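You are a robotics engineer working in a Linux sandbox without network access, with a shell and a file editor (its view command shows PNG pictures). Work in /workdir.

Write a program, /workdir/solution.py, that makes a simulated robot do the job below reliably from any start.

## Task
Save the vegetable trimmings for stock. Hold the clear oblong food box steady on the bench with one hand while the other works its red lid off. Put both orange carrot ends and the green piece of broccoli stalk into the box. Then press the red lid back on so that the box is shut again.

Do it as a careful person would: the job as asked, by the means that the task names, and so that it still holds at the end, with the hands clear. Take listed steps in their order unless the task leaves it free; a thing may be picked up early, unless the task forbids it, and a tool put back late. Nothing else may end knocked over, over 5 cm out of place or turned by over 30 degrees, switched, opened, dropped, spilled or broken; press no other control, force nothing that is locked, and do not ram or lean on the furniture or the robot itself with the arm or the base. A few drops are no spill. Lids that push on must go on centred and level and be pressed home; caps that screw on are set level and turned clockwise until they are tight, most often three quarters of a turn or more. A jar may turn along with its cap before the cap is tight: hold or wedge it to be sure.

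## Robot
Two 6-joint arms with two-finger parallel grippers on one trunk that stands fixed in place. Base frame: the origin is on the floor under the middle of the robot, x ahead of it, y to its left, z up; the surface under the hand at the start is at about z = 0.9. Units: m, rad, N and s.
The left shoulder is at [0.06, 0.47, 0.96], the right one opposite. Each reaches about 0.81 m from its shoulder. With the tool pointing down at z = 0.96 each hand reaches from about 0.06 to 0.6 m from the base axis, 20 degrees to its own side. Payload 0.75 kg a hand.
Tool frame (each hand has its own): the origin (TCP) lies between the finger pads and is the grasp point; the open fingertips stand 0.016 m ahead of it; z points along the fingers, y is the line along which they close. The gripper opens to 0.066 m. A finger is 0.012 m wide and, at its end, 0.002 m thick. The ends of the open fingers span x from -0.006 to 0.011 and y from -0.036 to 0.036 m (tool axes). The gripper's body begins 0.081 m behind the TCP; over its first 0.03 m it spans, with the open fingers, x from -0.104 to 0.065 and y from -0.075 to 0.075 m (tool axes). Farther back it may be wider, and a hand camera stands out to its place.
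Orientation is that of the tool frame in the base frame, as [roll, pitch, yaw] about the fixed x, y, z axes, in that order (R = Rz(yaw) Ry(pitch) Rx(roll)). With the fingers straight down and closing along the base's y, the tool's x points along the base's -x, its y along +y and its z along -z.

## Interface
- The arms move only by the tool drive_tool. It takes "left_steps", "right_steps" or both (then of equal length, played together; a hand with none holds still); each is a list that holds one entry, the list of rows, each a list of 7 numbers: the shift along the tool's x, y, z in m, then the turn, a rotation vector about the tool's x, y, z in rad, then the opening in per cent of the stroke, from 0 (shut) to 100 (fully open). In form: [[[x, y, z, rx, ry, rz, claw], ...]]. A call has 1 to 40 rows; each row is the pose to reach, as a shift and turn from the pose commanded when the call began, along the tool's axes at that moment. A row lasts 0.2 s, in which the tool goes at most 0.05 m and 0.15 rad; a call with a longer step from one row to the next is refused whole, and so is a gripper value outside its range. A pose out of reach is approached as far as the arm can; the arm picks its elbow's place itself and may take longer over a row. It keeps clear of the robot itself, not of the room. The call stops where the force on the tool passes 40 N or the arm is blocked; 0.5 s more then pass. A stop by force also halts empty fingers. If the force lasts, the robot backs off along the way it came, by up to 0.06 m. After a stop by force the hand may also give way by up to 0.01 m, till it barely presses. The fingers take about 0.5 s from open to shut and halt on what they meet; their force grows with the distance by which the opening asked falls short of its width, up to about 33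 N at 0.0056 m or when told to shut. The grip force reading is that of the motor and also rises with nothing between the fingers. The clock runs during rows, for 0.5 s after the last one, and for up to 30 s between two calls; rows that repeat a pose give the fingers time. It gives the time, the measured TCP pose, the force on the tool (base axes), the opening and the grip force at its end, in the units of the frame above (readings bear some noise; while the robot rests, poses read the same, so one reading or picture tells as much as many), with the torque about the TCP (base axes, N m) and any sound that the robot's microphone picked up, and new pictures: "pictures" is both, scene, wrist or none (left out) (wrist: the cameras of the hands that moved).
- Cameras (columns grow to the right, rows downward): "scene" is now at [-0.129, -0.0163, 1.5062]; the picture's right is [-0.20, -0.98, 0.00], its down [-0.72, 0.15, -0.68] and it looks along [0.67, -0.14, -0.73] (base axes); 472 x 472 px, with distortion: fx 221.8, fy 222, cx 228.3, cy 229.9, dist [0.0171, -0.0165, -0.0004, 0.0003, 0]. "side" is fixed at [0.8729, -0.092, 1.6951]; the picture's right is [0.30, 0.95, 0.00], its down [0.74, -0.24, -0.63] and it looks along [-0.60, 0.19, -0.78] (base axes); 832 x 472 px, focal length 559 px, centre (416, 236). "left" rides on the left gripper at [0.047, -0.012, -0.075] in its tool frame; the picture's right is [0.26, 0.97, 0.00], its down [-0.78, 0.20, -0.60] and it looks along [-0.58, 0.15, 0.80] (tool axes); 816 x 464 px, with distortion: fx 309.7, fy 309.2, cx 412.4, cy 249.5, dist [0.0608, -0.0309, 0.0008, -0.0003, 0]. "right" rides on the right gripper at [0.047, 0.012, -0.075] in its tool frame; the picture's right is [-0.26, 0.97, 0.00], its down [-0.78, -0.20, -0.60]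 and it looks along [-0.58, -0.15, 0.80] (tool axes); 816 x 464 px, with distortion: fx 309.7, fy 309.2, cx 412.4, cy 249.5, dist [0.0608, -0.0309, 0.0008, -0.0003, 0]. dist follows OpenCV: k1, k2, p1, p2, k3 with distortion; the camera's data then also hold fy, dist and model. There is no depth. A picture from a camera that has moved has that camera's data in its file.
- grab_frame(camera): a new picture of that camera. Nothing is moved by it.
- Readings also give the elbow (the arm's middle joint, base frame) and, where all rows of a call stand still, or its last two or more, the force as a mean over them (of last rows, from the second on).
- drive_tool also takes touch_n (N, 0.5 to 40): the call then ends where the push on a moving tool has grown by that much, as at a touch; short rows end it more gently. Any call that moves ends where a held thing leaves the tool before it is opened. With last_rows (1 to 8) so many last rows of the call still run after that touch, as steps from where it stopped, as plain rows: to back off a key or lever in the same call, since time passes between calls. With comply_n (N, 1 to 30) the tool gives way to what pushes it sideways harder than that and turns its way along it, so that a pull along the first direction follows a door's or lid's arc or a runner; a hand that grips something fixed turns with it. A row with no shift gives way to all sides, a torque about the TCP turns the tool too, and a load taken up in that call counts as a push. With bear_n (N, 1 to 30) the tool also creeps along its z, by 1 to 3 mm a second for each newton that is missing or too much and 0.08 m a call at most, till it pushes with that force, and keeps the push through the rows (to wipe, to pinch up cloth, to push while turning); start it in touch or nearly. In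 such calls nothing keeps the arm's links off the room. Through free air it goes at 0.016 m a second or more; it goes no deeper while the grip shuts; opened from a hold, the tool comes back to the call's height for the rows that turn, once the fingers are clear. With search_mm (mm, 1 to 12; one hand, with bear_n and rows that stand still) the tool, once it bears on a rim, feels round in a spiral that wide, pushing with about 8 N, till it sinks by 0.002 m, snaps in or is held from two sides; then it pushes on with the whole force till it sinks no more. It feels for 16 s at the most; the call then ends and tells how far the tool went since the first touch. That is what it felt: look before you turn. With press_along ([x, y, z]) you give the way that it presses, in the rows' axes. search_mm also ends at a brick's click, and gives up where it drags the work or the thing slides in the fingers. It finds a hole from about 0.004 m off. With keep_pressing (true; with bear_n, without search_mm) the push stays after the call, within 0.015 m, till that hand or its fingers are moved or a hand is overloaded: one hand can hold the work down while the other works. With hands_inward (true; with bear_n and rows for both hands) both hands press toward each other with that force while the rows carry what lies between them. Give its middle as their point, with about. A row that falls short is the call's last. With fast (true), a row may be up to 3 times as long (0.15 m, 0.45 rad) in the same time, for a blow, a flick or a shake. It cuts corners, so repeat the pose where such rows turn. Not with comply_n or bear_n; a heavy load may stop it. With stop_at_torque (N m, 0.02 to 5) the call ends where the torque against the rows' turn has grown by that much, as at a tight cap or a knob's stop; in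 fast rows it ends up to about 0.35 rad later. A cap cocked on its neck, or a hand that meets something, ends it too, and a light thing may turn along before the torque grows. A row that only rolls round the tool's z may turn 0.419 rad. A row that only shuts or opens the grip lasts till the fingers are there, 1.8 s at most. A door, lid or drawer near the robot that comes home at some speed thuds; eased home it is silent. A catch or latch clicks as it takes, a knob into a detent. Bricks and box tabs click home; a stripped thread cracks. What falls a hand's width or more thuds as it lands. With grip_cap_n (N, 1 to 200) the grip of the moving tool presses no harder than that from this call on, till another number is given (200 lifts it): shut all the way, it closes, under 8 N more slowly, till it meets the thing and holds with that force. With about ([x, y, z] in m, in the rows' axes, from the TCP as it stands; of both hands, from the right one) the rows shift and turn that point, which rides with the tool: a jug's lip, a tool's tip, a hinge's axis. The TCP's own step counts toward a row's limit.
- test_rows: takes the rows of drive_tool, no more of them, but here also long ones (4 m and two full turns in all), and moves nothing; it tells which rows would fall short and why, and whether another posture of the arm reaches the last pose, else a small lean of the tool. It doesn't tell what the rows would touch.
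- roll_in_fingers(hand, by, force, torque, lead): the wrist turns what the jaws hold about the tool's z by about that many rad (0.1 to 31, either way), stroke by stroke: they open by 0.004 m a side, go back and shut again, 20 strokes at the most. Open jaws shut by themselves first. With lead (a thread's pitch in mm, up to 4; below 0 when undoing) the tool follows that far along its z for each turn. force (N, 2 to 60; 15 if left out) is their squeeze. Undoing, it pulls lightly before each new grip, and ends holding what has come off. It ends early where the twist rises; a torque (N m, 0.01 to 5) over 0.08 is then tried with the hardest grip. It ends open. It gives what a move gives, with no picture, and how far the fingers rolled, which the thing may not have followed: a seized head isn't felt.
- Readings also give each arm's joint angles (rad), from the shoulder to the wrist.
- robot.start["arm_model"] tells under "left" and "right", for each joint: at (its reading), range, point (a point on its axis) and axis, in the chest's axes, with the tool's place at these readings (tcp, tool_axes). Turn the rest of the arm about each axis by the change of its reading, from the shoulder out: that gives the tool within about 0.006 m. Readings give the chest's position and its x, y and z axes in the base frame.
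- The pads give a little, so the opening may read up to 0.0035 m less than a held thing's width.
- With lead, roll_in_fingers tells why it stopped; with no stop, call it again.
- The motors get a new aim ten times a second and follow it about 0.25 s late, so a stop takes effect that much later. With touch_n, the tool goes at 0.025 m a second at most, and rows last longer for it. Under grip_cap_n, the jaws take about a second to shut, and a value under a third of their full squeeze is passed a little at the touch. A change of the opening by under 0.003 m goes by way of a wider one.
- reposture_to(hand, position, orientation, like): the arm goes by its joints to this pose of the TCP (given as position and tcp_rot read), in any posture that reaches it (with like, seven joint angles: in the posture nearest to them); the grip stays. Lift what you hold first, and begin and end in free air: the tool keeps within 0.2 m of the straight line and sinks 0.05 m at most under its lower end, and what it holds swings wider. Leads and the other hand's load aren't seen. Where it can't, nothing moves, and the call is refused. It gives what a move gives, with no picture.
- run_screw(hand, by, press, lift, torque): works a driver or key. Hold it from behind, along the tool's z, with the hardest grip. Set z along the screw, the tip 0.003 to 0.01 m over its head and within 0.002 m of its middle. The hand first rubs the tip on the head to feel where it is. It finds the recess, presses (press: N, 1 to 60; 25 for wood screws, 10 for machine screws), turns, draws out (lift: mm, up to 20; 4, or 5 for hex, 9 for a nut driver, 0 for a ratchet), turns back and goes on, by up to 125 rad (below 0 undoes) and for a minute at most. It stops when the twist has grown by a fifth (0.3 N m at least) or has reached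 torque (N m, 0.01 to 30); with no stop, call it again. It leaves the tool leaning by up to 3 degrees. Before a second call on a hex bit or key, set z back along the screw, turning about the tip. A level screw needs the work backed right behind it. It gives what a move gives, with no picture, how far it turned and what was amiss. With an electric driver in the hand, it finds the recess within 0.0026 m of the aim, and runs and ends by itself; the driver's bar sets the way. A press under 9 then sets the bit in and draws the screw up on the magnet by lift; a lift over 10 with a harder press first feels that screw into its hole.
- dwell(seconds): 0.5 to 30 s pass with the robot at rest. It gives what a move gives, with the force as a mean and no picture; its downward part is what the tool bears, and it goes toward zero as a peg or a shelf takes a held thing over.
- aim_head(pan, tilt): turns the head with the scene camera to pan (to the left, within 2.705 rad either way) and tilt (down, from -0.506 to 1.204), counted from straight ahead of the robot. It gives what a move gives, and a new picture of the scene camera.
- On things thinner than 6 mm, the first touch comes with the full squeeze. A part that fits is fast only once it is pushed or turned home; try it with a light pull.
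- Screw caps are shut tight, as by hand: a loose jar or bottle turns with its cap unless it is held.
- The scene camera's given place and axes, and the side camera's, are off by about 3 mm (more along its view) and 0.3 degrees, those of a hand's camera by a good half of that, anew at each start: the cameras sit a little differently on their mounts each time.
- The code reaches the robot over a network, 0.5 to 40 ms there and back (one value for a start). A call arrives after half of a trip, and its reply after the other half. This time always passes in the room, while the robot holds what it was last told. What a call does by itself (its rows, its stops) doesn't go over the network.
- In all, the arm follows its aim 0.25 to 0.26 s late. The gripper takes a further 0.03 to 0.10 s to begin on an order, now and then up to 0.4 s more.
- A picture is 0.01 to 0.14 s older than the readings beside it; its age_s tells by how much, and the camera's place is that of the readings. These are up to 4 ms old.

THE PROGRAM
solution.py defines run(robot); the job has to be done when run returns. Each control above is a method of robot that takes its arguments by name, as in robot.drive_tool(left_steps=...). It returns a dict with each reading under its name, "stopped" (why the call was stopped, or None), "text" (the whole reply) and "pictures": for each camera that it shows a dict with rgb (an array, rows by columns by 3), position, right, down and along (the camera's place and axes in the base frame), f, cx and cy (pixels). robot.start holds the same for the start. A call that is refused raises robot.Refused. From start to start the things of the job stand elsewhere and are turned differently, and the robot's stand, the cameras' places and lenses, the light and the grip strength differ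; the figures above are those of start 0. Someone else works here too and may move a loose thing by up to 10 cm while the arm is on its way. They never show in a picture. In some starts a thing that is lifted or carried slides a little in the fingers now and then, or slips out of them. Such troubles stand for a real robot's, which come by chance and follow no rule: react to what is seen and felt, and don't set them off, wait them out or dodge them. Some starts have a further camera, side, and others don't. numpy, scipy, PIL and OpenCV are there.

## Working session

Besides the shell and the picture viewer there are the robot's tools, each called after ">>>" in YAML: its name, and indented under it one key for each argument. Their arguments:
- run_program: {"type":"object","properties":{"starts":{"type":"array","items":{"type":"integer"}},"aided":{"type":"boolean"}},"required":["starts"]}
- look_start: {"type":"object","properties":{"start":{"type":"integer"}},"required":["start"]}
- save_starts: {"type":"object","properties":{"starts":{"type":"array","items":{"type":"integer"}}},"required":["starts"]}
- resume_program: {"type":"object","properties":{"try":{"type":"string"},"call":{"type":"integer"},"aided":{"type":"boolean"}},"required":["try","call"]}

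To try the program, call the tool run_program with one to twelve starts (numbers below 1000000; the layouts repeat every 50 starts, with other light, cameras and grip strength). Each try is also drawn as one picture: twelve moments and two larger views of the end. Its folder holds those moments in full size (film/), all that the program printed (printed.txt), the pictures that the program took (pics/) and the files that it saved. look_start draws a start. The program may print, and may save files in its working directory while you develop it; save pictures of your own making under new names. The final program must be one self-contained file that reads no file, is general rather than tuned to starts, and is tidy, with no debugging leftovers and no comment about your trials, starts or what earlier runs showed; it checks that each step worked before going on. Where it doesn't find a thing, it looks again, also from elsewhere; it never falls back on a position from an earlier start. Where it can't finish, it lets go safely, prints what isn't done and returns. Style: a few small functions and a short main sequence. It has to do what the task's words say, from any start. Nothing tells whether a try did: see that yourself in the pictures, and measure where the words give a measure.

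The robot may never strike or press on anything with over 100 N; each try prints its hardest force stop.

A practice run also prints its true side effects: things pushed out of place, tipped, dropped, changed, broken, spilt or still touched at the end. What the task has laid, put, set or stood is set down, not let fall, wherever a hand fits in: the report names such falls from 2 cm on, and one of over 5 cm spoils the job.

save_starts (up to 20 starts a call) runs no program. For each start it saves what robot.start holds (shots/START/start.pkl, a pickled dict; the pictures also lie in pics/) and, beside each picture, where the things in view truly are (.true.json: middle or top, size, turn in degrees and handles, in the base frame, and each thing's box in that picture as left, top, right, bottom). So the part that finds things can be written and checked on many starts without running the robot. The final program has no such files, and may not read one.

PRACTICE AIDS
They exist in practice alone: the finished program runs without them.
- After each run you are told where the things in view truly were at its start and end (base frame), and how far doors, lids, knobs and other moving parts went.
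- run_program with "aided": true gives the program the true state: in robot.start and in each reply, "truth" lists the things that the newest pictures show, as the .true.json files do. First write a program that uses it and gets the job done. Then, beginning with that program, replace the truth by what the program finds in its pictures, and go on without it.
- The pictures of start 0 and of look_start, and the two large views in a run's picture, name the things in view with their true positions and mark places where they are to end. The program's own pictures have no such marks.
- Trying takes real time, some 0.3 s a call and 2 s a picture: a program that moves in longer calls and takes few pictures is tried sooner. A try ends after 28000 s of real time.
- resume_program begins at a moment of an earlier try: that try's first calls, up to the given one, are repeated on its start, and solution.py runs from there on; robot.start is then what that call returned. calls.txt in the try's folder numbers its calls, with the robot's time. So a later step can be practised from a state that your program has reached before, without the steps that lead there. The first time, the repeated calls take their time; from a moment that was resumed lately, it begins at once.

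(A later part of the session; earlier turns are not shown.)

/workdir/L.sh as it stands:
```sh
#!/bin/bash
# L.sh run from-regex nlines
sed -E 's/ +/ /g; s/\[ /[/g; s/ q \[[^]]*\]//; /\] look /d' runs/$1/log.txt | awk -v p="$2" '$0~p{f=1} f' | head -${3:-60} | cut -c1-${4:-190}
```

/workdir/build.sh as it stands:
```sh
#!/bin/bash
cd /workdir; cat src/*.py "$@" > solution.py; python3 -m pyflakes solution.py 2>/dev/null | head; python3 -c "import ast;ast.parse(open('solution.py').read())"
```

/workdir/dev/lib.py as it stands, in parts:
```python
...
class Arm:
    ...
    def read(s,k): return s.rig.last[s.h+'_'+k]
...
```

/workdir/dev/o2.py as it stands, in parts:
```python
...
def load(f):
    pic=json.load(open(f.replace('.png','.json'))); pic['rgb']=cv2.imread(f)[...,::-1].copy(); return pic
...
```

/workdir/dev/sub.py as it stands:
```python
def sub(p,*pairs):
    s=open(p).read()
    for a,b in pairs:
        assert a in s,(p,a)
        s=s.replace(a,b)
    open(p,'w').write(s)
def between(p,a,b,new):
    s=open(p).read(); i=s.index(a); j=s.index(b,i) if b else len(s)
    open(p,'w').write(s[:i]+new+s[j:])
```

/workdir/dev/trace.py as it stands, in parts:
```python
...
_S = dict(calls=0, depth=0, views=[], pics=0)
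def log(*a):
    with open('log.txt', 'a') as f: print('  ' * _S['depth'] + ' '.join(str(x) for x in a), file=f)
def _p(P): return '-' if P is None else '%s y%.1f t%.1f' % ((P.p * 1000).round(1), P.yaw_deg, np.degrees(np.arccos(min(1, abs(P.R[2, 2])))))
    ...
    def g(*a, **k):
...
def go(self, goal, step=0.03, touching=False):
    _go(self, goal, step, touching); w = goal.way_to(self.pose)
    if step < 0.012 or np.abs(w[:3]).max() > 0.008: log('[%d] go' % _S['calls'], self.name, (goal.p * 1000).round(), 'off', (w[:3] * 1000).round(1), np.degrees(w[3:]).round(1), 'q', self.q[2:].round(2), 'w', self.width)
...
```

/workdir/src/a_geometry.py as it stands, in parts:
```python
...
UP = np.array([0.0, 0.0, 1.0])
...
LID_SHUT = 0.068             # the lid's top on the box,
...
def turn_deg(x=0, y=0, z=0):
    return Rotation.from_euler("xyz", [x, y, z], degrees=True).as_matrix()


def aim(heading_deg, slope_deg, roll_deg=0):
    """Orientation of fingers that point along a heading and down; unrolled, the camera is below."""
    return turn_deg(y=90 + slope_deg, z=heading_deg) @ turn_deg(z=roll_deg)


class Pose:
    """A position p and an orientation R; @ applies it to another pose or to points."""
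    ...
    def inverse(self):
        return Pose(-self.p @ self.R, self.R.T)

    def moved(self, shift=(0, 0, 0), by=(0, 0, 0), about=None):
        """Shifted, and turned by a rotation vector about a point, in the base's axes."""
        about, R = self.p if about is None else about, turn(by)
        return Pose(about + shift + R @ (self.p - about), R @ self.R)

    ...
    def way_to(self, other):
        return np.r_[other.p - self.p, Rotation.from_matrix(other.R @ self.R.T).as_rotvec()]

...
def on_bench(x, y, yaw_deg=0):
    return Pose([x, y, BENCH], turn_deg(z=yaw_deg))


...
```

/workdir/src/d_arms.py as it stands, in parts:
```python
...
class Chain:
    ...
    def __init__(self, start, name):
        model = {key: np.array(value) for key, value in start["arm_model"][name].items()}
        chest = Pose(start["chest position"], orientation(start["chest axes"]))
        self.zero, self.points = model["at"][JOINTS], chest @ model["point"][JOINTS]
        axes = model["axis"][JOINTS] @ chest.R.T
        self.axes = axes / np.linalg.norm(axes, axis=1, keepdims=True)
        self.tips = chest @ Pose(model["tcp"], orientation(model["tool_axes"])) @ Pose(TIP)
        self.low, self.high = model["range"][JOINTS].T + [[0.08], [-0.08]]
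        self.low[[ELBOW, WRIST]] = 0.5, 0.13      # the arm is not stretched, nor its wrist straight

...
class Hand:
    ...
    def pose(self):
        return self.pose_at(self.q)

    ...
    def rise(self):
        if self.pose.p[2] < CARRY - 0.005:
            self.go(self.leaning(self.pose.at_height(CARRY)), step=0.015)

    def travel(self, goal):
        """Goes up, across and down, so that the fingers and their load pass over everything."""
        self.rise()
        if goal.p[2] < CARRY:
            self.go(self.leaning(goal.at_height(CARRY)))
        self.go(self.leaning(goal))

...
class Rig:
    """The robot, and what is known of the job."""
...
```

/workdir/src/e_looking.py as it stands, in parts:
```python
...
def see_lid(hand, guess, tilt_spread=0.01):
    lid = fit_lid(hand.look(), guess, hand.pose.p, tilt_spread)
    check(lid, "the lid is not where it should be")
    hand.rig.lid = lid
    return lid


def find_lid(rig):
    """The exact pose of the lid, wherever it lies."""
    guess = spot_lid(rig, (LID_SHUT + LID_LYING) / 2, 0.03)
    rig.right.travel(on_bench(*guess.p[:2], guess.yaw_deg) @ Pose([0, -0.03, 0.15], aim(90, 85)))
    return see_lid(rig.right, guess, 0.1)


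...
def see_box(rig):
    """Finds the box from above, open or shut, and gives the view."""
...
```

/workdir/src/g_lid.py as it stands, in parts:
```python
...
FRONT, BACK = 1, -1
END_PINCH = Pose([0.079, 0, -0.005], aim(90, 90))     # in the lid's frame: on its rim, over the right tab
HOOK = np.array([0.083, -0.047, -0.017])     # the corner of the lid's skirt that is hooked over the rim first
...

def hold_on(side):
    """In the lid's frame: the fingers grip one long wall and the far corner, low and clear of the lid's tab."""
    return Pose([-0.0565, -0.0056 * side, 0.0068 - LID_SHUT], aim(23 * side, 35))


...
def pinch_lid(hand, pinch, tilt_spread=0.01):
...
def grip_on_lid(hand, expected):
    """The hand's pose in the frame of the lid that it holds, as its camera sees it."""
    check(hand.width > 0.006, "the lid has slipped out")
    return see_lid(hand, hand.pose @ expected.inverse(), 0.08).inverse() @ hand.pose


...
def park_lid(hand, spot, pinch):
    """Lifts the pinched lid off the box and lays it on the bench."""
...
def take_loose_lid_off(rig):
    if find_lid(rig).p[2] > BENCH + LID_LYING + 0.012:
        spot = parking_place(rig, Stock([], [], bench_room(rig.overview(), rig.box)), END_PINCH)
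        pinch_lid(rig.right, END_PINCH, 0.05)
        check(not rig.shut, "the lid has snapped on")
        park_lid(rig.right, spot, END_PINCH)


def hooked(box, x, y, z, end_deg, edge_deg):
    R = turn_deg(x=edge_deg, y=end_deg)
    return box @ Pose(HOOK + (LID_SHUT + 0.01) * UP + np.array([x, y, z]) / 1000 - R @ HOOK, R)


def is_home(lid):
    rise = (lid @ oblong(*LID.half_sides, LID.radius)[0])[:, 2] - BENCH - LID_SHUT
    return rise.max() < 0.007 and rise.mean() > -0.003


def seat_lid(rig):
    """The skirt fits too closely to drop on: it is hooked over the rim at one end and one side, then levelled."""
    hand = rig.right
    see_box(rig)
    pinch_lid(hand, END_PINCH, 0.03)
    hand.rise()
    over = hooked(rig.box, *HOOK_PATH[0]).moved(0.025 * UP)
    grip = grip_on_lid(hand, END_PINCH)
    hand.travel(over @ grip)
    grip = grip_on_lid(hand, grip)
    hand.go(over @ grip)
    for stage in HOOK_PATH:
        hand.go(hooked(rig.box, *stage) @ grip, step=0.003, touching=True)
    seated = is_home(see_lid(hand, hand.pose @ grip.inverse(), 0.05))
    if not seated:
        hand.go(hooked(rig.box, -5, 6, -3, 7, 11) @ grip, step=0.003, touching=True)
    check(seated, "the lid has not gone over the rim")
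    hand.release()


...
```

```bash
cd /workdir && python3 - <<'E'
exec(open('/workdir/dev/sub.py').read())
sub('src/d_arms.py',('''= 0.5, 0.13      # the arm is not stretched, nor its wrist straight''','''= 0.9, 0.13      # a straight elbow reads false forces, a straight wrist jerks'''))
p='src/g_lid.py'
between(p,'END_PINCH = Pose','\n\ndef hold_on','''HOOK = np.array([-0.083, -0.047, -0.017])     # the corner of the lid's skirt that is hooked over the rim first
HOOK_PATH = (   # its place over the rim's corner in mm; how far the lid's right end and back edge are raised
    (-7, -7, -5, 7, 11), (6, -7, -5, 7, 11), (8, -7, -5, 0, 11), (8, 8, -5, 0, 11), (8, 10, -7, 0, 0),
    (8, 10, -15, 0, 0))
# A loose lid rocks on its tabs, so the outer finger is held lower than the inner one.
LOOSE_PINCH = Pose([-0.039, -0.0435, -0.0037], turn_deg(x=15) @ aim(180, 65, 180))
''')
s=open(p).read().replace('END_PINCH','LOOSE_PINCH').replace('y=end_deg','y=-end_deg').replace('hooked(rig.box, -5, 6, -3','hooked(rig.box, 5, 6, -3'); open(p,'w').write(s)
s=open('dev/trace.py').read()
s+='''
_persist = persist
def persist(rig, step, tries):
    if step is not let_go:
        H = lambda h: dict(errors=h.errors, mount=None if h.mount is None else (h.mount.p, h.mount.R), share=h.mount_share, sag=h.sag, opening=h.opening, command=(h.command.p, h.command.R))
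        P = lambda p: None if p is None else (p.p, p.R)
        _pk.dump(dict(left=H(rig.left), right=H(rig.right), box=P(rig.box), lid=P(rig.lid), shut=rig.shut, stowed=rig.stowed, start={k: rig.robot.start[k] for k in ('arm_model', 'chest position', 'chest axes')}), open('state_%s_%d.pkl' % (step.__name__, _S['calls']), 'wb'))
    return _persist(rig, step, tries)
def restore(robot, path):
    d = _pk.load(open(path, 'rb')); robot.start.update(d['start']); rig = Rig(robot)
    for h in (rig.left, rig.right):
        e = d[h.name]; h.errors, h.mount_share, h.sag, h.opening = e['errors'], e['share'], e['sag'], e['opening']
        h.mount = e['mount'] and Pose(*e['mount']); h.command = Pose(*e['command']) if e['command'] else h.command
    rig.box, rig.lid, rig.shut, rig.stowed = Pose(*d['box']), Pose(*d['lid']), d['shut'], d['stowed']
    return rig
'''
open('dev/trace.py','w').write(s)
E
OMP_NUM_THREADS=1 python3 dev/mock.py 2>&1 | cut -c1-180 | tail -40; grep -n "keep\|restore" dev/common.py | head; grep -n "shut_box" -B3 runs/024_start{2,21}/log.txt | head -12; grep "errors right" runs/024_start21/log.txt | tail -1
```

```text
0 OK picks=rc0 rc24 rb24 in c-36 c36 b0 rows=855   3s
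1 OK picks=rc0 rc30 rb0 in c-36 c36 b0 rows=841   3s
2 OK picks=rb0 rc0 rc0 rb0 in c-36 c36 b0 rows=945   3s
3 OK picks=rc18 rc18 lc6 rc24 lb0 rb24 in c-36 c36 b0 rows=1187   5s
4 OK picks=rc24 rc36 lb12 rb24 in c-36 c36 b0 rows=1035   8s
5 OK picks=rc0 rc0 rc0 rb36 in c36 c-36 b0 rows=964   3s
6 OK picks=rb0 rc0 rc36 rb6 in c-36 c36 b0 rows=912   4s
7 OK picks=rc6 rc12 rc36 lb12 rb24 in c-36 c36 b0 rows=1059   6s
8 OK picks=rc6 rc36 rb24 in c-36 c36 b0 rows=878   3s
9 OK picks=rc6 rc6 rc6 rc6 rb30 in c-36 c36 b0 rows=1101   4s
10 OK picks=rc18 rc24 rb6 in c-36 c36 b0 rows=899   3s
11 OK picks=rc0 rc30 rb12 in c-36 c36 b0 rows=813   3s
12 OK picks=rb18 rc18 rb18 lc12 rc24 in c-36 c0 b36 rows=1090   12s
13 OK picks=rb0 rc0 rc12 rb6 in c-36 c36 b0 rows=917   3s
14 OK picks=rc18 lc0 rc18 lb0 rb24 in c-36 c36 b0 rows=1112   19s
15 OK picks=rc12 lc18 rc24 lb0 rb24 in c-36 c36 b0 rows=1037   4s
16 OK picks=rc36 rc30 rb36 in c36 c-36 b0 rows=955   3s
17 OK picks=rb0 rc0 rc30 rb6 in c-36 c36 b0 rows=968   3s
18 OK picks=rb0 rc0 rc0 rb0 in c-36 c36 b0 rows=1032   3s
19 OK picks=rc0 rc24 rb18 in c-36 c36 b0 rows=861   3s
20 OK picks=rc18 rc0 rc18 lb0 rb24 in c-36 c36 b0 rows=1071   7s
21 OK picks=rc0 rc36 lb0 rb24 in c-36 c36 b0 rows=984   5s
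22 OK picks=rc12 rc0 rc6 rb12 in c36 c-36 b0 rows=948   4s
23 OK picks=rc0 rc0 rc0 rb0 in c36 c-36 b0 rows=924   4s
24 OK picks=rc0 rc24 rb0 in c-36 c36 b0 rows=861   3s
25 OK picks=rc12 rc0 rc18 rb30 in c-36 c36 b0 rows=966   4s
26 OK picks=rc12 rc24 rb6 in c-36 c36 b0 rows=867   3s
27 OK picks=rc0 rc0 rb0 in c-36 c36 b0 rows=873   2s
28 OK picks=rc0 rc6 rc12 rb0 in c-36 c36 b0 rows=950   4s
29 OK picks=rc0 lc6 rc24 lb0 rb24 in c-36 c36 b0 rows=1099   5s
30 OK picks=rc6 rc24 rb18 in c-36 c36 b0 rows=887   3s
31 OK picks=rc24 lc24 rc24 lb0 rb18 in c-36 c36 b0 rows=1050   5s
32 OK picks=rc0 rc12 rb12 in c36 c-36 b0 rows=856   3s
33 OK picks=rc12 rc12 rc6 lb0 rb24 in c36 c-36 b0 rows=1156   10s
34 OK picks=rc0 rc18 rb30 in c-36 c36 b0 rows=815   3s
69:def keep(rig,L,R,**more):
72:def restore(robot,f):
runs/024_start2/log.txt-178-    [146] look right
runs/024_start2/log.txt-179-    = fit_box [ 306.4 -247.6  900.5] y-90.8 t0.3 
runs/024_start2/log.txt-180-  = take_stock in[bro [ 308.1 -247.5  899.4] y-0.9 t0.0, car [ 310.  -210.4  900.2] y-93.0 t0.0, car [ 308.5 -286.9  900.1] y-88.8 t0.0] out[] 
runs/024_start2/log.txt:181:> shut_box 
--
runs/024_start2/log.txt-200-  [160] jaws right 0.039 {} -> 0.039 0.1
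runs/024_start2/log.txt-201-  [161] go right [ 323. -565.  989.] off [-1.7 -0.3 -1. ] [-0.3 -0.4 -0.3] q [ 2.03 -0.03  1.31 -0.42] w 0.039
runs/024_start2/log.txt-202-  [164] jaws left 0.0749 {} -> 0.0659 0.0
runs/024_start2/log.txt:203:> shut_box 
--
runs/024_start2/log.txt-229-  [183] jaws right 0.0198 {} -> 0.0198 0.1
runs/024_start2/log.txt-230-  [184] go right [ 331. -560.  976.] off [-0.3 -1.6  0.4] [-0.1  0.  -0. ] q [ 2.02 -0.17  1.3  -0.27] w 0.0198
  errors right [ 0.  -0.5  0.3 -0.4 -1.3 -0.8] [-7.3 -3.5 -0.3] miss 0.9 mount 1.00
```

```bash
cd /workdir && cat > dev/e22.py <<'E'

def from_log(robot, run):
    st=_pk.load(open('/workdir/shots/%s/start.pkl'%run.split('start')[1],'rb'))
    for k in ('arm_model','chest position','chest axes'): robot.start.setdefault(k,st[k])
    rig=Rig(robot); L=open('/workdir/runs/%s/log.txt'%run).read(); L=L[:L.index('> shut_box')]
    for h in (rig.left,rig.right):
        l=[x for x in L.split('\n') if 'errors '+h.name in x][-1]; v=[float(x) for x in re.findall(r'-?\d+\.\d*',l)]
        h.errors=np.r_[np.radians(v[:6]),np.array(v[6:9])/1000]; h.sag[1]=-0.02*0
    v=[float(x) for x in re.findall(r'-?\d+\.\d*',[x for x in L.split('\n') if '= fit_box' in x][-1])]
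    rig.box=on_bench(v[0]/1000,v[1]/1000,v[3]); rig.lid=rig.box@Pose([0.22,0,0.027]); rig.shut=False
    return rig

def run(robot):
    rig=from_log(robot,open('/workdir/dev/cur.txt').read().strip()); hand=rig.right; rng=np.random.default_rng(int(rig.box.p[1]*-1000))
    find_lid(rig); home=rig.box
    for k in range(6):
      try:
        see_box(rig); dz=[0,0.0015,-0.0015][k%3]
        pinch_lid(hand,LOOSE_PINCH.moved(dz*UP),0.03); hand.rise()
        e=np.r_[rng.choice([-1,1],3)*[0.003,0.003,0.002],0,0,rng.choice([-1,1])*np.radians(2.5)]*(k>0)
        box=rig.box.moved(e[:3],e[3:]); over=hooked(box,*HOOK_PATH[0]).moved(0.025*UP)
        g1=grip_on_lid(hand,LOOSE_PINCH); hand.travel(over@g1); grip=grip_on_lid(hand,g1); hand.go(over@grip)
        for stage in HOOK_PATH: hand.go(hooked(box,*stage)@grip,step=0.003,touching=True)
        L=see_lid(hand,hand.pose@grip.inverse(),0.05); ok=is_home(L)
        f=lambda g:'%s %s'%((g.p*1000).round(1),np.degrees(LOOSE_PINCH.way_to(g)[3:]).round(1))
        print(k,'dz',dz,'err',(e[:3]*1000).round(),np.degrees(e[5]).round(1),'grip',f(g1),f(grip),'HOME' if ok else 'fail',_p(L))
        if ok: hand.go(home.moved(LID_SHUT*UP)@grip,step=0.003,touching=True); hand.go(hooked(home,0,0,-3,0,5)@grip,step=0.003,touching=True)
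        else: hand.go(hooked(box,5,6,-3,7,11)@grip,step=0.003,touching=True)
        rig.box=home if ok else rig.box
        park_lid(hand,home@Pose([0.22,0,0.027]),grip)
      except Trouble as t:
        print(k,t); persist(rig,let_go,3); take_loose_lid_off(rig)
E
echo 024_start2 > dev/cur.txt; ./build.sh dev/trace.py dev/e22.py; grep -n "> shut_box" -B6 runs/024_start{4,21}/log.txt | grep look | head -3
```

```text
runs/024_start4/log.txt-211-    [174] look right
runs/024_start21/log.txt-163-    [135] look right
```

>>> resume_program:
  try: "024_start2"
  call: 146
  aided: true

```text
start 2: the program ran to its end; ended at 521 s after 185 calls; force stops 0; side effects: none; picture: runs/026_start2/film.png
truly, at the start (base frame, m): food box middle [0.31, -0.251, 0.93], turned -90.0 degrees; carrot end middle [0.444, -0.256, 0.908], turned 0.0 degrees; broccoli stalk middle [0.266, -0.058, 0.909], turned -110.0 degrees; carrot end middle [0.507, -0.222, 0.908], turned -153.0 degrees; lid middle [0.31, -0.251, 0.959], turned -90.0 degrees; coffee mug middle [0.53, -0.541, 0.947], turned 110.0 degrees; worn scouring pad middle [0.55, 0.4, 0.905]; saucepan lid middle [0.682, -0.562, 1.015], turned 115.0 degrees; saucepan middle [0.647, -0.487, 0.949], turned 115.0 degrees; sponge middle [0.535, 0.189, 0.916]
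truly, at the end (base frame, m): food box middle [0.313, -0.253, 0.93], turned -91.0 degrees; carrot end middle [0.311, -0.216, 0.912], turned -21.0 degrees; broccoli stalk middle [0.31, -0.252, 0.913], turned 179.0 degrees; carrot end middle [0.311, -0.291, 0.912], turned -173.0 degrees; lid middle [0.321, -0.462, 0.918], turned -82.0 degrees; coffee mug middle [0.53, -0.541, 0.947], turned 110.0 degrees; worn scouring pad middle [0.55, 0.4, 0.905]; saucepan lid middle [0.682, -0.562, 1.015], turned 115.0 degrees; saucepan middle [0.647, -0.487, 0.949], turned 115.0 degrees; sponge middle [0.535, 0.189, 0.916]
truly, parts that move: dial turns from 0 (shut) to 355 (open) degrees: 0 at the start, 0 to 0 on the way, 0 at the end; top drawer slides from 0 (shut) to 420 (open) mm: 0 at the start, 0 to 0 on the way, 0 at the end; middle drawer slides from 0 (shut) to 420 (open) mm: 0 at the start, 0 to 0 on the way, 0 at the end; left cupboard door turns from 0 (shut) to 95 (open) degrees: 0 at the start, 0 to 0 on the way, 0 at the end
0 the lid is not where it should be
1 dz 0.0015 err [-3.  3. -2.] 2.5 grip [-39.1 -43.3  -1.1] [-2.5 -0.1 -0.5] [-38.9 -43.3  -0.3] [-4.1 -0.1 -0.5] fail [ 316.6 -251.6  973.5] y-89.9 t4.1
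2 the lid is not where it should be
3 dz 0 err [3. 3. 2.] 2.5 grip [-40.5 -43.4  -1.9] [-4.3  0.2 -0.6] [-40.4 -43.2  -1. ] [-5.2  0.1 -0.6] fail [ 330.1 -255.   979.4] y-87.2 t6.0
4 dz 0.0015 err [ 3. -3. -2.] -2.5 grip [-41.4 -43.3  -4.3] [-6.8 -0.9 -1.1] [-41.1 -43.2  -2.2] [-8.3 -0.8 -1.1] HOME [ 344.9 -259.4  970.6] y-90.8 t1.8
5 the lid is not where it should be
```

```bash
cd /workdir && ./L.sh 026_start2 . 130 170 | grep -v "jaws left"
```

```text
 [2] TRUE foo [313 -255 930] y-91 t0 | car [311 -219 912] y-20 t0 | bro [310 -254 913] y179 t0 | car [310 -292 912] y-173 t0 | lid [328 -489 918] y-88 t0
= spot_lid [321.3 -478.3 930.2] y-86.0 t0.0 
= fit_lid [323.9 -482.7 928.4] y-87.9 t1.6 
= fit_box [307.1 -248. 899.9] y-91.6 t0.1 
> pinch_lid right, [-39. -43.5 -3.7] y-173.1 t28.9, 0.03
 = fit_lid [324.4 -484.4 928.6] y-87.8 t1.2 
 [10] go right [271. -464. 960.] off [0.9 0.3 0.8] [0.1 -0.2 -0. ] w 0.03
 = fit_lid [324.3 -484.7 928.7] y-87.7 t0.8 
 [12] go right [275. -455. 941.] off [0.6 -0.9 0.2] [-0.1 -0.2 0.1] w 0.03
 = fit_lid [324.2 -484.6 929. ] y-87.6 t0.8 
 [14] go right [279. -448. 925.] off [0.7 1.2 -0.4] [-0. 0.3 0.5] w 0.03
 [15] jaws right 0 {'force': 5, 'rows': 8} -> 0.0182 3.6
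 [16] jaws right 0 {} -> 0.0108 33.2
 [18] TRUE foo [313 -255 930] y-91 t0 | car [311 -219 912] y-20 t0 | bro [310 -254 913] y179 t0 | car [310 -292 912] y-173 t0 | lid [328 -491 1003] y-87 t11
= fit_lid 
!! TROUBLE the lid is not where it should be
> let_go 
 [19] go right [280. -446. 924.] off [2.7 1.5 1. ] [0.4 0.2 -0.5] w 0.0108
 [20] jaws right 0.0198 {} -> 0.0198 0.0
 [21] go right [272. -465. 968.] off [0.9 0.8 1.2] [0.5 -0.2 -0.3] w 0.0198
> take_loose_lid_off 
 [25] TRUE foo [313 -255 930] y-91 t0 | car [311 -219 912] y-20 t0 | bro [310 -254 913] y179 t0 | car [310 -292 912] y-173 t0 | lid [335 -486 918] y-87 t0
 = spot_lid [326.2 -473.5 932.2] y-86.5 t0.0 
 = fit_lid [331. -480.5 928.4] y-86.9 t1.8 
= fit_box [306.9 -247.7 899.9] y-91.6 t0.1 
> pinch_lid right, [-39. -43.5 -2.2] y-173.1 t28.9, 0.03
 = fit_lid [331.1 -482.3 928.6] y-86.9 t1.4 
 [33] go right [278. -463. 963.] off [1.1 0.1 1.6] [0. -0.1 0.2] w 0.0296
 = fit_lid [330.8 -481.8 928.7] y-86.8 t0.8 
 [35] go right [281. -453. 942.] off [1.3 0.9 -0.5] [-0. -0.2 0.1] w 0.0296
 = fit_lid [330.9 -481.6 929.2] y-86.9 t1.0 
 [37] go right [285. -445. 926.] off [0.7 -0.3 0.4] [-0.1 0.1 0.2] w 0.0296
 [38] jaws right 0 {'force': 5, 'rows': 8} -> 0.0125 6.6
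 [39] jaws right 0 {} -> 0.0118 28.2
 [41] TRUE foo [313 -255 930] y-91 t0 | car [311 -219 912] y-20 t0 | bro [310 -254 913] y179 t0 | car [310 -292 912] y-173 t0 | lid [334 -488 999] y-86 t2
= fit_lid [328.3 -482.1 1009.3] y-86.5 t3.6 
= grip_on_lid [-39.1 -43.3 -1.1] y-174.7 t27.7 
 [44] TRUE foo [313 -255 930] y-91 t0 | car [311 -219 912] y-20 t0 | bro [310 -254 913] y179 t0 | car [310 -292 912] y-173 t0 | lid [299 -239 1010] y-89 t13
= fit_lid [293.7 -231.4 1019.8] y-89.0 t14.6 
= grip_on_lid [-38.9 -43.3 -0.3] y-175.5 t27.1 
[46] go right [250. -197. 976.] off [2.5 0.5 1.3] [-0.2 -0.1 -0.1] w 0.0116
[47] go right [250. -210. 976.] off [0.8 1.6 3.2] [0.4 -0.1 -0.1] w 0.0116
[48] go right [250. -215. 971.] off [1.7 1.5 4.2] [0.3 -0.4 -0.1] w 0.0116
[49] go right [265. -215. 971.] off [0.9 0.5 0.3] [0.2 0. -0.1] w 0.0116
[50] go right [270. -214. 969.] off [0.6 2. 2.1] [0.5 -0.2 0.3] w 0.011
[51] go right [270. -214. 961.] off [3.4 2.6 7.1] [0.9 -0.5 -0.3] w 0.0112
 [52] TRUE foo [323 -257 932] y-90 t3 | car [321 -221 914] y-19 t3 | bro [320 -256 915] y-180 t3 | car [322 -295 914] y-172 t3 | lid [321 -257 962] y-90 t5
= fit_lid [316.6 -251.6 973.5] y-89.9 t4.1 
= is_home 
[53] go right [263. -209. 978.] off [1.5 0.6 3.6] [0.2 -0.2 -0. ] w 0.011
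> park_lid right, [303.3 -467.6 927. ] y-90.8 t0.0, [-38.9 -43.3 -0.3] y-175.5 t27.1
 [54] go right [264. -209. 988.] off [-1.6 1.2 1.9] [0.3 0.1 0.5] w 0.011
 [55] go right [263. -207. 1004.] off [-0.5 0.1 1.4] [-0.1 -0.1 -0.1] w 0.011
 [56] go right [262. -207. 1025.] off [-0.3 -0.7 1.6] [0. 0. 0.2] w 0.011
 [57] TRUE foo [320 -257 930] y-89 t0 | car [317 -221 912] y-19 t0 | bro [317 -256 913] y-179 t0 | car [318 -295 912] y-172 t0 | lid [310 -251 1035] y-89 t17
 = fit_lid [303.7 -244.6 1045. ] y-89.1 t17.7 
 = grip_on_lid [-39.3 -43.3 -1.3] y-177.4 t26.3 
 [60] TRUE foo [320 -257 930] y-89 t0 | car [317 -221 912] y-19 t0 | bro [317 -256 913] y-179 t0 | car [318 -295 912] y-172 t0 | lid [308 -472 938] y-91 t1
 = fit_lid [303.7 -467.2 947.9] y-90.8 t0.3 
 = grip_on_lid [-39.3 -43.3 -1.1] y-177.4 t26.2 
 [61] go right [261. -428. 925.] off [1.3 0.6 0.7] [-0.1 -0.1 0.2] w 0.0112
 [62] jaws right 0.0202 {} -> 0.0201 0.1
 [63] go right [256. -448. 968.] off [-1.3 -0.2 -1. ] [-0.4 -0.6 0.1] w 0.0201
 [66] TRUE foo [320 -257 930] y-89 t0 | car [317 -221 912] y-19 t0 | bro [317 -256 913] y-179 t0 | car [318 -295 912] y-172 t0 | lid [310 -472 918] y-90 t0
= fit_box [315.5 -250.6 898.6] y-90.0 t0.2 
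> pinch_lid right, [-39. -43.5 -5.2] y-173.1 t28.9, 0.03
 = fit_lid [306.1 -468. 928.6] y-90.3 t0.7 
 [70] go right [254. -445. 959.] off [0.9 -0.8 -0. ] [-0.1 -0.1 0.3] w 0.0302
 = fit_lid [305.8 -467.9 928.5] y-90.3 t0.8 
 [72] go right [258. -436. 939.] off [1.3 0.1 0.6] [0.1 0.1 0.2] w 0.0302
 = fit_lid [305.8 -467.6 929.2] y-90.1 t0.9 
 [74] go right [262. -429. 923.] off [0.7 -0.1 0.3] [-0.1 -0.2 -0.1] w 0.0302
 [75] jaws right 0 {'force': 5, 'rows': 8} -> 0.0205 4.5
 [76] jaws right 0 {} -> 0.011 33.0
 [78] TRUE foo [320 -257 930] y-89 t0 | car [317 -221 912] y-19 t0 | bro [317 -256 913] y-179 t0 | car [318 -295 912] y-172 t0 | lid [310 -474 1005] y-90 t11
= fit_lid 
!! TROUBLE the lid is not where it should be
> let_go 
 [79] go right [264. -427. 923.] off [2.6 1.7 0.4] [0.4 0.1 0.2] w 0.011
 [80] jaws right 0.02 {} -> 0.0201 0.1
 [81] go right [255. -446. 967.] off [1.2 0.8 -0.5] [0.1 -0.3 -0.1] w 0.0201
> take_loose_lid_off 
 [85] TRUE foo [320 -257 930] y-89 t0 | car [317 -221 912] y-19 t0 | bro [317 -256 913] y-179 t0 | car [318 -295 912] y-172 t0 | lid [317 -468 918] y-89 t0
 = spot_lid [311.5 -457.8 930.3] y-87.3 t0.0 
 = fit_lid [313.7 -462.3 928.3] y-89.0 t1.5 
= fit_box [314.7 -251. 899.4] y-89.5 t0.2 
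> pinch_lid right, [-39. -43.5 -3.7] y-173.1 t28.9, 0.03
 = fit_lid [313.8 -463.7 928.7] y-88.9 t1.2 
 [93] go right [261. -442. 960.] off [0.3 -0.3 -0.7] [-0. 0.2 0. ] w 0.0298
 = fit_lid [313.8 -463.8 928.7] y-88.7 t0.7 
 [95] go right [265. -433. 941.] off [1.2 0.5 0.9] [-0.3 0. 0.4] w 0.0298
 = fit_lid [313.6 -463.6 929.2] y-88.7 t0.7 
 [97] go right [269. -426. 925.] off [0.5 0.2 -0.3] [0. 0. -0.] w 0.0298
 [98] jaws right 0 {'force': 5, 'rows': 8} -> 0.0156 3.7
 [99] jaws right 0 {} -> 0.0116 33.2
 [101] TRUE foo [320 -257 930] y-89 t0 | car [317 -221 912] y-19 t0 | bro [317 -256 913] y-179 t0 | car [318 -295 912] y-172 t0 | lid [318 -468 1001] y-88 t5
= fit_lid [312.9 -462.6 1011.2] y-87.9 t5.7 
= grip_on_lid [-40.5 -43.4 -1.9] y-175.7 t27.2 
[102] go right [262. -201. 1005.] off [8.9 -4.1 -1.7] [-1.5 -0.7 -0.9] w 0.0114
 [104] TRUE foo [320 -257 930] y-89 t0 | car [317 -221 912] y-19 t0 | bro [317 -256 913] y-179 t0 | car [318 -295 912] y-172 t0 | lid [312 -243 1013] y-87 t13
= fit_lid [306.3 -236.2 1022.5] y-87.1 t14.0 
= grip_on_lid [-40.4 -43.2 -1. ] y-176.1 t26.8 
[106] go right [262. -201. 980.] off [1.1 0.3 0.7] [-0.2 0. -0.1] w 0.011
[107] go right [263. -214. 980.] off [0.1 0.7 3.6] [0.5 -0.5 -0.2] w 0.011
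[108] go right [263. -218. 974.] off [1.4 0.6 4. ] [0.5 -0.6 -0.4] w 0.011
[109] go right [278. -218. 974.] off [-0.4 0.9 0.7] [0.4 -0.3 -0.3] w 0.011
[110] go right [283. -217. 972.] off [-0.6 1.4 2.3] [0.7 -0.2 0.1] w 0.011
[111] go right [283. -217. 964.] off [2.4 2.2 7.8] [1.2 -1. 0. ] w 0.011
 [112] TRUE foo [336 -258 930] y-88 t0 | car [332 -222 912] y-18 t0 | bro [333 -257 913] y-179 t0 | car [335 -296 912] y-171 t0 | lid [335 -259 967] y-87 t8
= fit_lid [330.1 -255. 979.4] y-87.2 t6.0 
= is_home 
[113] go right [275. -212. 982.] off [0.9 -0.3 3.5] [0.6 -0.3 -0.4] w 0.011
> park_lid right, [303.3 -467.6 927. ] y-90.8 t0.0, [-40.4 -43.2 -1. ] y-176.1 t26.8
 [114] go right [276. -213. 991.] off [-0.8 -0.3 1.4] [0.2 -0.3 0.1] w 0.011
 [115] go right [275. -213. 1006.] off [-1.1 -0.1 0.8] [0.5 -0.3 -0.1] w 0.011
 [116] go right [274. -213. 1027.] off [-1.4 -0.8 1.4] [0.5 -0.3 -0.1] w 0.011
 [117] TRUE foo [336 -258 930] y-88 t0 | car [332 -222 912] y-18 t0 | bro [333 -257 913] y-178 t0 | car [335 -296 912] y-171 t0 | lid [322 -258 1037] y-87 t20
 = fit_lid [314.9 -251.7 1047. ] y-87.5 t19.7 
 = grip_on_lid [-40.5 -43.3 -1.8] y-178.9 t23.1 
 [120] TRUE foo [336 -258 930] y-88 t0 | car [332 -222 912] y-18 t0 | bro [333 -257 913] y-178 t0 | car [335 -296 912] y-171 t0 | lid [308 -472 937] y-91 t1
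 = fit_lid [303.5 -467.6 947.6] y-90.7 t0.9 
 = grip_on_lid [-40.9 -43.4 -2.2] y-178.8 t22.7 
 [121] go right [261. -426. 924.] off [1.6 1.4 2. ] [0.2 -0.1 -0.2] w 0.011
 [122] jaws right 0.02 {} -> 0.0199 0.1
 [123] go right [259. -443. 969.] off [-0.7 1. 0. ] [-0.3 -0.7 -0.2] w 0.0199
 [126] TRUE foo [336 -258 930] y-88 t0 | car [332 -222 912] y-18 t0 | bro [333 -257 913] y-178 t0 | car [335 -296 912] y-171 t0 | lid [311 -471 918] y-91 t0
= fit_box [329.5 -251.5 900.9] y-87.4 t0.3 
> pinch_lid right, [-39. -43.5 -2.2] y-173.1 t28.9, 0.03
```

```bash
cd /workdir && ls && wc -l src/*.py && cat build.sh && cat src/g_lid.py
```

```text
L.sh
build.sh
dev
lg.sh
lg2.sh
mk.sh
mont.py
pics
runs
shots
show.py
solution.py
src
start0
t1.py
t10.py
t11.py
t12.py
t13.py
t14.py
t15.py
t16.py
t17.py
t18.py
t19.py
t2.py
t20.py
t21.py
t22.py
t23.py
t24.py
t25.py
t26.py
t27.py
t28.py
t3.py
t4.py
t5.py
t6.py
t7.py
t8.py
t9.py
tab.py
v
  105 src/a_geometry.py
  107 src/b_shapes.py
  249 src/c_pictures.py
  242 src/d_arms.py
  109 src/e_looking.py
  134 src/f_trimmings.py
  169 src/g_lid.py
   41 src/h_main.py
 1156 total
#!/bin/bash
cd /workdir; cat src/*.py "$@" > solution.py; python3 -m pyflakes solution.py 2>/dev/null | head; python3 -c "import ast;ast.parse(open('solution.py').read())"
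# ------------------------------------------------------------------------------------ the lid

FRONT, BACK = 1, -1
HOOK = np.array([-0.083, -0.047, -0.017])     # the corner of the lid's skirt that is hooked over the rim first
HOOK_PATH = (   # its place over the rim's corner in mm; how far the lid's right end and back edge are raised
    (-7, -7, -5, 7, 11), (6, -7, -5, 7, 11), (8, -7, -5, 0, 11), (8, 8, -5, 0, 11), (8, 10, -7, 0, 0),
    (8, 10, -15, 0, 0))
# A loose lid rocks on its tabs, so the outer finger is held lower than the inner one.
LOOSE_PINCH = Pose([-0.039, -0.0435, -0.0037], turn_deg(x=15) @ aim(180, 65, 180))


def hold_on(side):
    """In the lid's frame: the fingers grip one long wall and the far corner, low and clear of the lid's tab."""
    return Pose([-0.0565, -0.0056 * side, 0.0068 - LID_SHUT], aim(23 * side, 35))


def pinch_on(side):
    """In the lid's frame: the fingers pinch its rim right over the wall that the other hand holds."""
    return Pose([-0.038, -0.0435 * side, -0.002], aim(180, 65, 180)).backed(-0.003)


def way_of_hold(lid, side):
    return np.vstack([(lid @ hold_on(side)).backed(distance) @ hand_points(STROKE) for distance in (0, 0.01, 0.02, 0.03)])


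def in_the_way(stock, lid, side):
    return [thing for thing in stock.outside if gap([thing], way_of_hold(lid, side)) < 0.009]


def clear_the_way(rig):
    """Chooses the side from which the left hand holds the box, and lays aside the trimmings that lie there."""
    for _ in range(5):
        stock = take_stock(rig)
        rig.lid = lid = rig.box.moved(LID_SHUT * UP)
        ease = {side: rig.left.ease(lid @ hold_on(side), (lid @ hold_on(side)).backed(0.05)) for side in (FRONT, BACK)}
        side = max(ease, key=lambda side: 30 * min(ease[side], 0.06) - len(in_the_way(stock, lid, side)) - 9 * (ease[side] < 0))
        check(ease[side] > -0.06, "the left hand cannot reach the box")
        if not in_the_way(stock, lid, side):
            return stock, side
        move_aside(rig, stock, in_the_way(stock, lid, side)[0], way_of_hold(lid, side))
    raise Trouble("the way to the box is not free")


def approach(hand, place, distances, tilt_spread=0.01):
    """Comes to a place in the lid's frame along the fingers, and looks at the lid at each of these distances."""
    lid = hand.rig.lid
    hand.travel((lid @ place).backed(distances[0]))
    for distance in (*distances[1:], 0):
        last, lid = lid, see_lid(hand, lid, tilt_spread)
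        check(lid.distance(last) < 0.015, "the lid has been moved")
        hand.go(hand.leaning((lid @ place).backed(distance)), step=0.008 if distance else 0.004, touching=not distance)


def hold_box(hand, side):
    approach(hand, hold_on(side), (0.12, 0.05, 0.03, 0.015))
    for force in (3, 14):
        hand.jaws(0.0515, force, rows=8)
        check(0.056 < hand.width < 0.0652, "the left hand has no hold on the box")


def pinch_lid(hand, pinch, tilt_spread=0.01):
    hand.rise()
    hand.opening = 0.03
    approach(hand, pinch, (0.08, 0.04, 0.018), tilt_spread)
    hand.jaws(0, force=5, rows=8)
    hand.jaws(0)
    check(0.007 < hand.width < 0.015, "the fingers have missed the lid's rim")
    hand.refuge = hand.pose


def grip_on_lid(hand, expected):
    """The hand's pose in the frame of the lid that it holds, as its camera sees it."""
    check(hand.width > 0.006, "the lid has slipped out")
    return see_lid(hand, hand.pose @ expected.inverse(), 0.08).inverse() @ hand.pose


def parking_place(rig, stock, pinch):
    def usable(spot):
        return spot.distance(rig.box) > 0.19 and rig.right.ease(spot @ pinch, spot @ LOOSE_PINCH) > 0.1

    return free_spot(stock, LID.points, rig.box @ Pose([0.21, 0, LID_LYING]), usable)


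def park_lid(hand, spot, pinch):
    """Lifts the pinched lid off the box and lays it on the bench."""
    for lift in (0.006, 0.014, 0.02):
        hand.go(hand.pose.moved(lift * UP), step=0.004, touching=True)
    grip = grip_on_lid(hand, pinch)
    hand.refuge = spot @ grip
    hand.travel(hand.refuge.moved(0.02 * UP))
    hand.go((spot @ grip_on_lid(hand, grip)).moved(-0.001 * UP), step=0.004, touching=True)
    hand.rig.lid = spot
    hand.release()


def open_box(rig):
    if not rig.shut:
        return take_loose_lid_off(rig)
    stock, side = clear_the_way(rig)
    spot = parking_place(rig, stock, pinch_on(side))
    rig.right.rest()
    hold_box(rig.left, side)
    pinch_lid(rig.right, pinch_on(side))
    for _ in range(10):
        if rig.shut and rig.left.width > 0.056:
            rig.right.shove(0.003 * UP)
    check(not rig.shut, "the lid has not come off")
    park_lid(rig.right, spot, pinch_on(side))
    rig.left.release()


def take_loose_lid_off(rig):
    if find_lid(rig).p[2] > BENCH + LID_LYING + 0.012:
        spot = parking_place(rig, Stock([], [], bench_room(rig.overview(), rig.box)), LOOSE_PINCH)
        pinch_lid(rig.right, LOOSE_PINCH, 0.05)
        check(not rig.shut, "the lid has snapped on")
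        park_lid(rig.right, spot, LOOSE_PINCH)


def hooked(box, x, y, z, end_deg, edge_deg):
    R = turn_deg(x=edge_deg, y=-end_deg)
    return box @ Pose(HOOK + (LID_SHUT + 0.01) * UP + np.array([x, y, z]) / 1000 - R @ HOOK, R)


def is_home(lid):
    rise = (lid @ oblong(*LID.half_sides, LID.radius)[0])[:, 2] - BENCH - LID_SHUT
    return rise.max() < 0.007 and rise.mean() > -0.003


def seat_lid(rig):
    """The skirt fits too closely to drop on: it is hooked over the rim at one end and one side, then levelled."""
    hand = rig.right
    see_box(rig)
    pinch_lid(hand, LOOSE_PINCH, 0.03)
    hand.rise()
    over = hooked(rig.box, *HOOK_PATH[0]).moved(0.025 * UP)
    grip = grip_on_lid(hand, LOOSE_PINCH)
    hand.travel(over @ grip)
    grip = grip_on_lid(hand, grip)
    hand.go(over @ grip)
    for stage in HOOK_PATH:
        hand.go(hooked(rig.box, *stage) @ grip, step=0.003, touching=True)
    seated = is_home(see_lid(hand, hand.pose @ grip.inverse(), 0.05))
    if not seated:
        hand.go(hooked(rig.box, 5, 6, -3, 7, 11) @ grip, step=0.003, touching=True)
    check(seated, "the lid has not gone over the rim")
    hand.release()


def press_lid(rig):
    hand, middle = rig.right, Pose(-0.0035 * UP, aim(90, 90))
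    hand.rise()
    hand.opening = 0
    approach(hand, middle, (0.06, 0.025))
    for _ in range(4):
        hand.shove(-0.003 * UP)
    hand.go(hand.leaning(hand.pose.moved(0.03 * UP)), step=0.005, touching=True)
    hand.opening = STROKE
    hand.travel(rig.lid @ LID_LOOKOUTS["right"][1])
    check(is_home(see_lid(hand, rig.lid, 0.03)) and rig.shut, "the lid has not snapped home")


def shut_box(rig):
    if not rig.shut:
        take_loose_lid_off(rig)
        seat_lid(rig)
    press_lid(rig)
```

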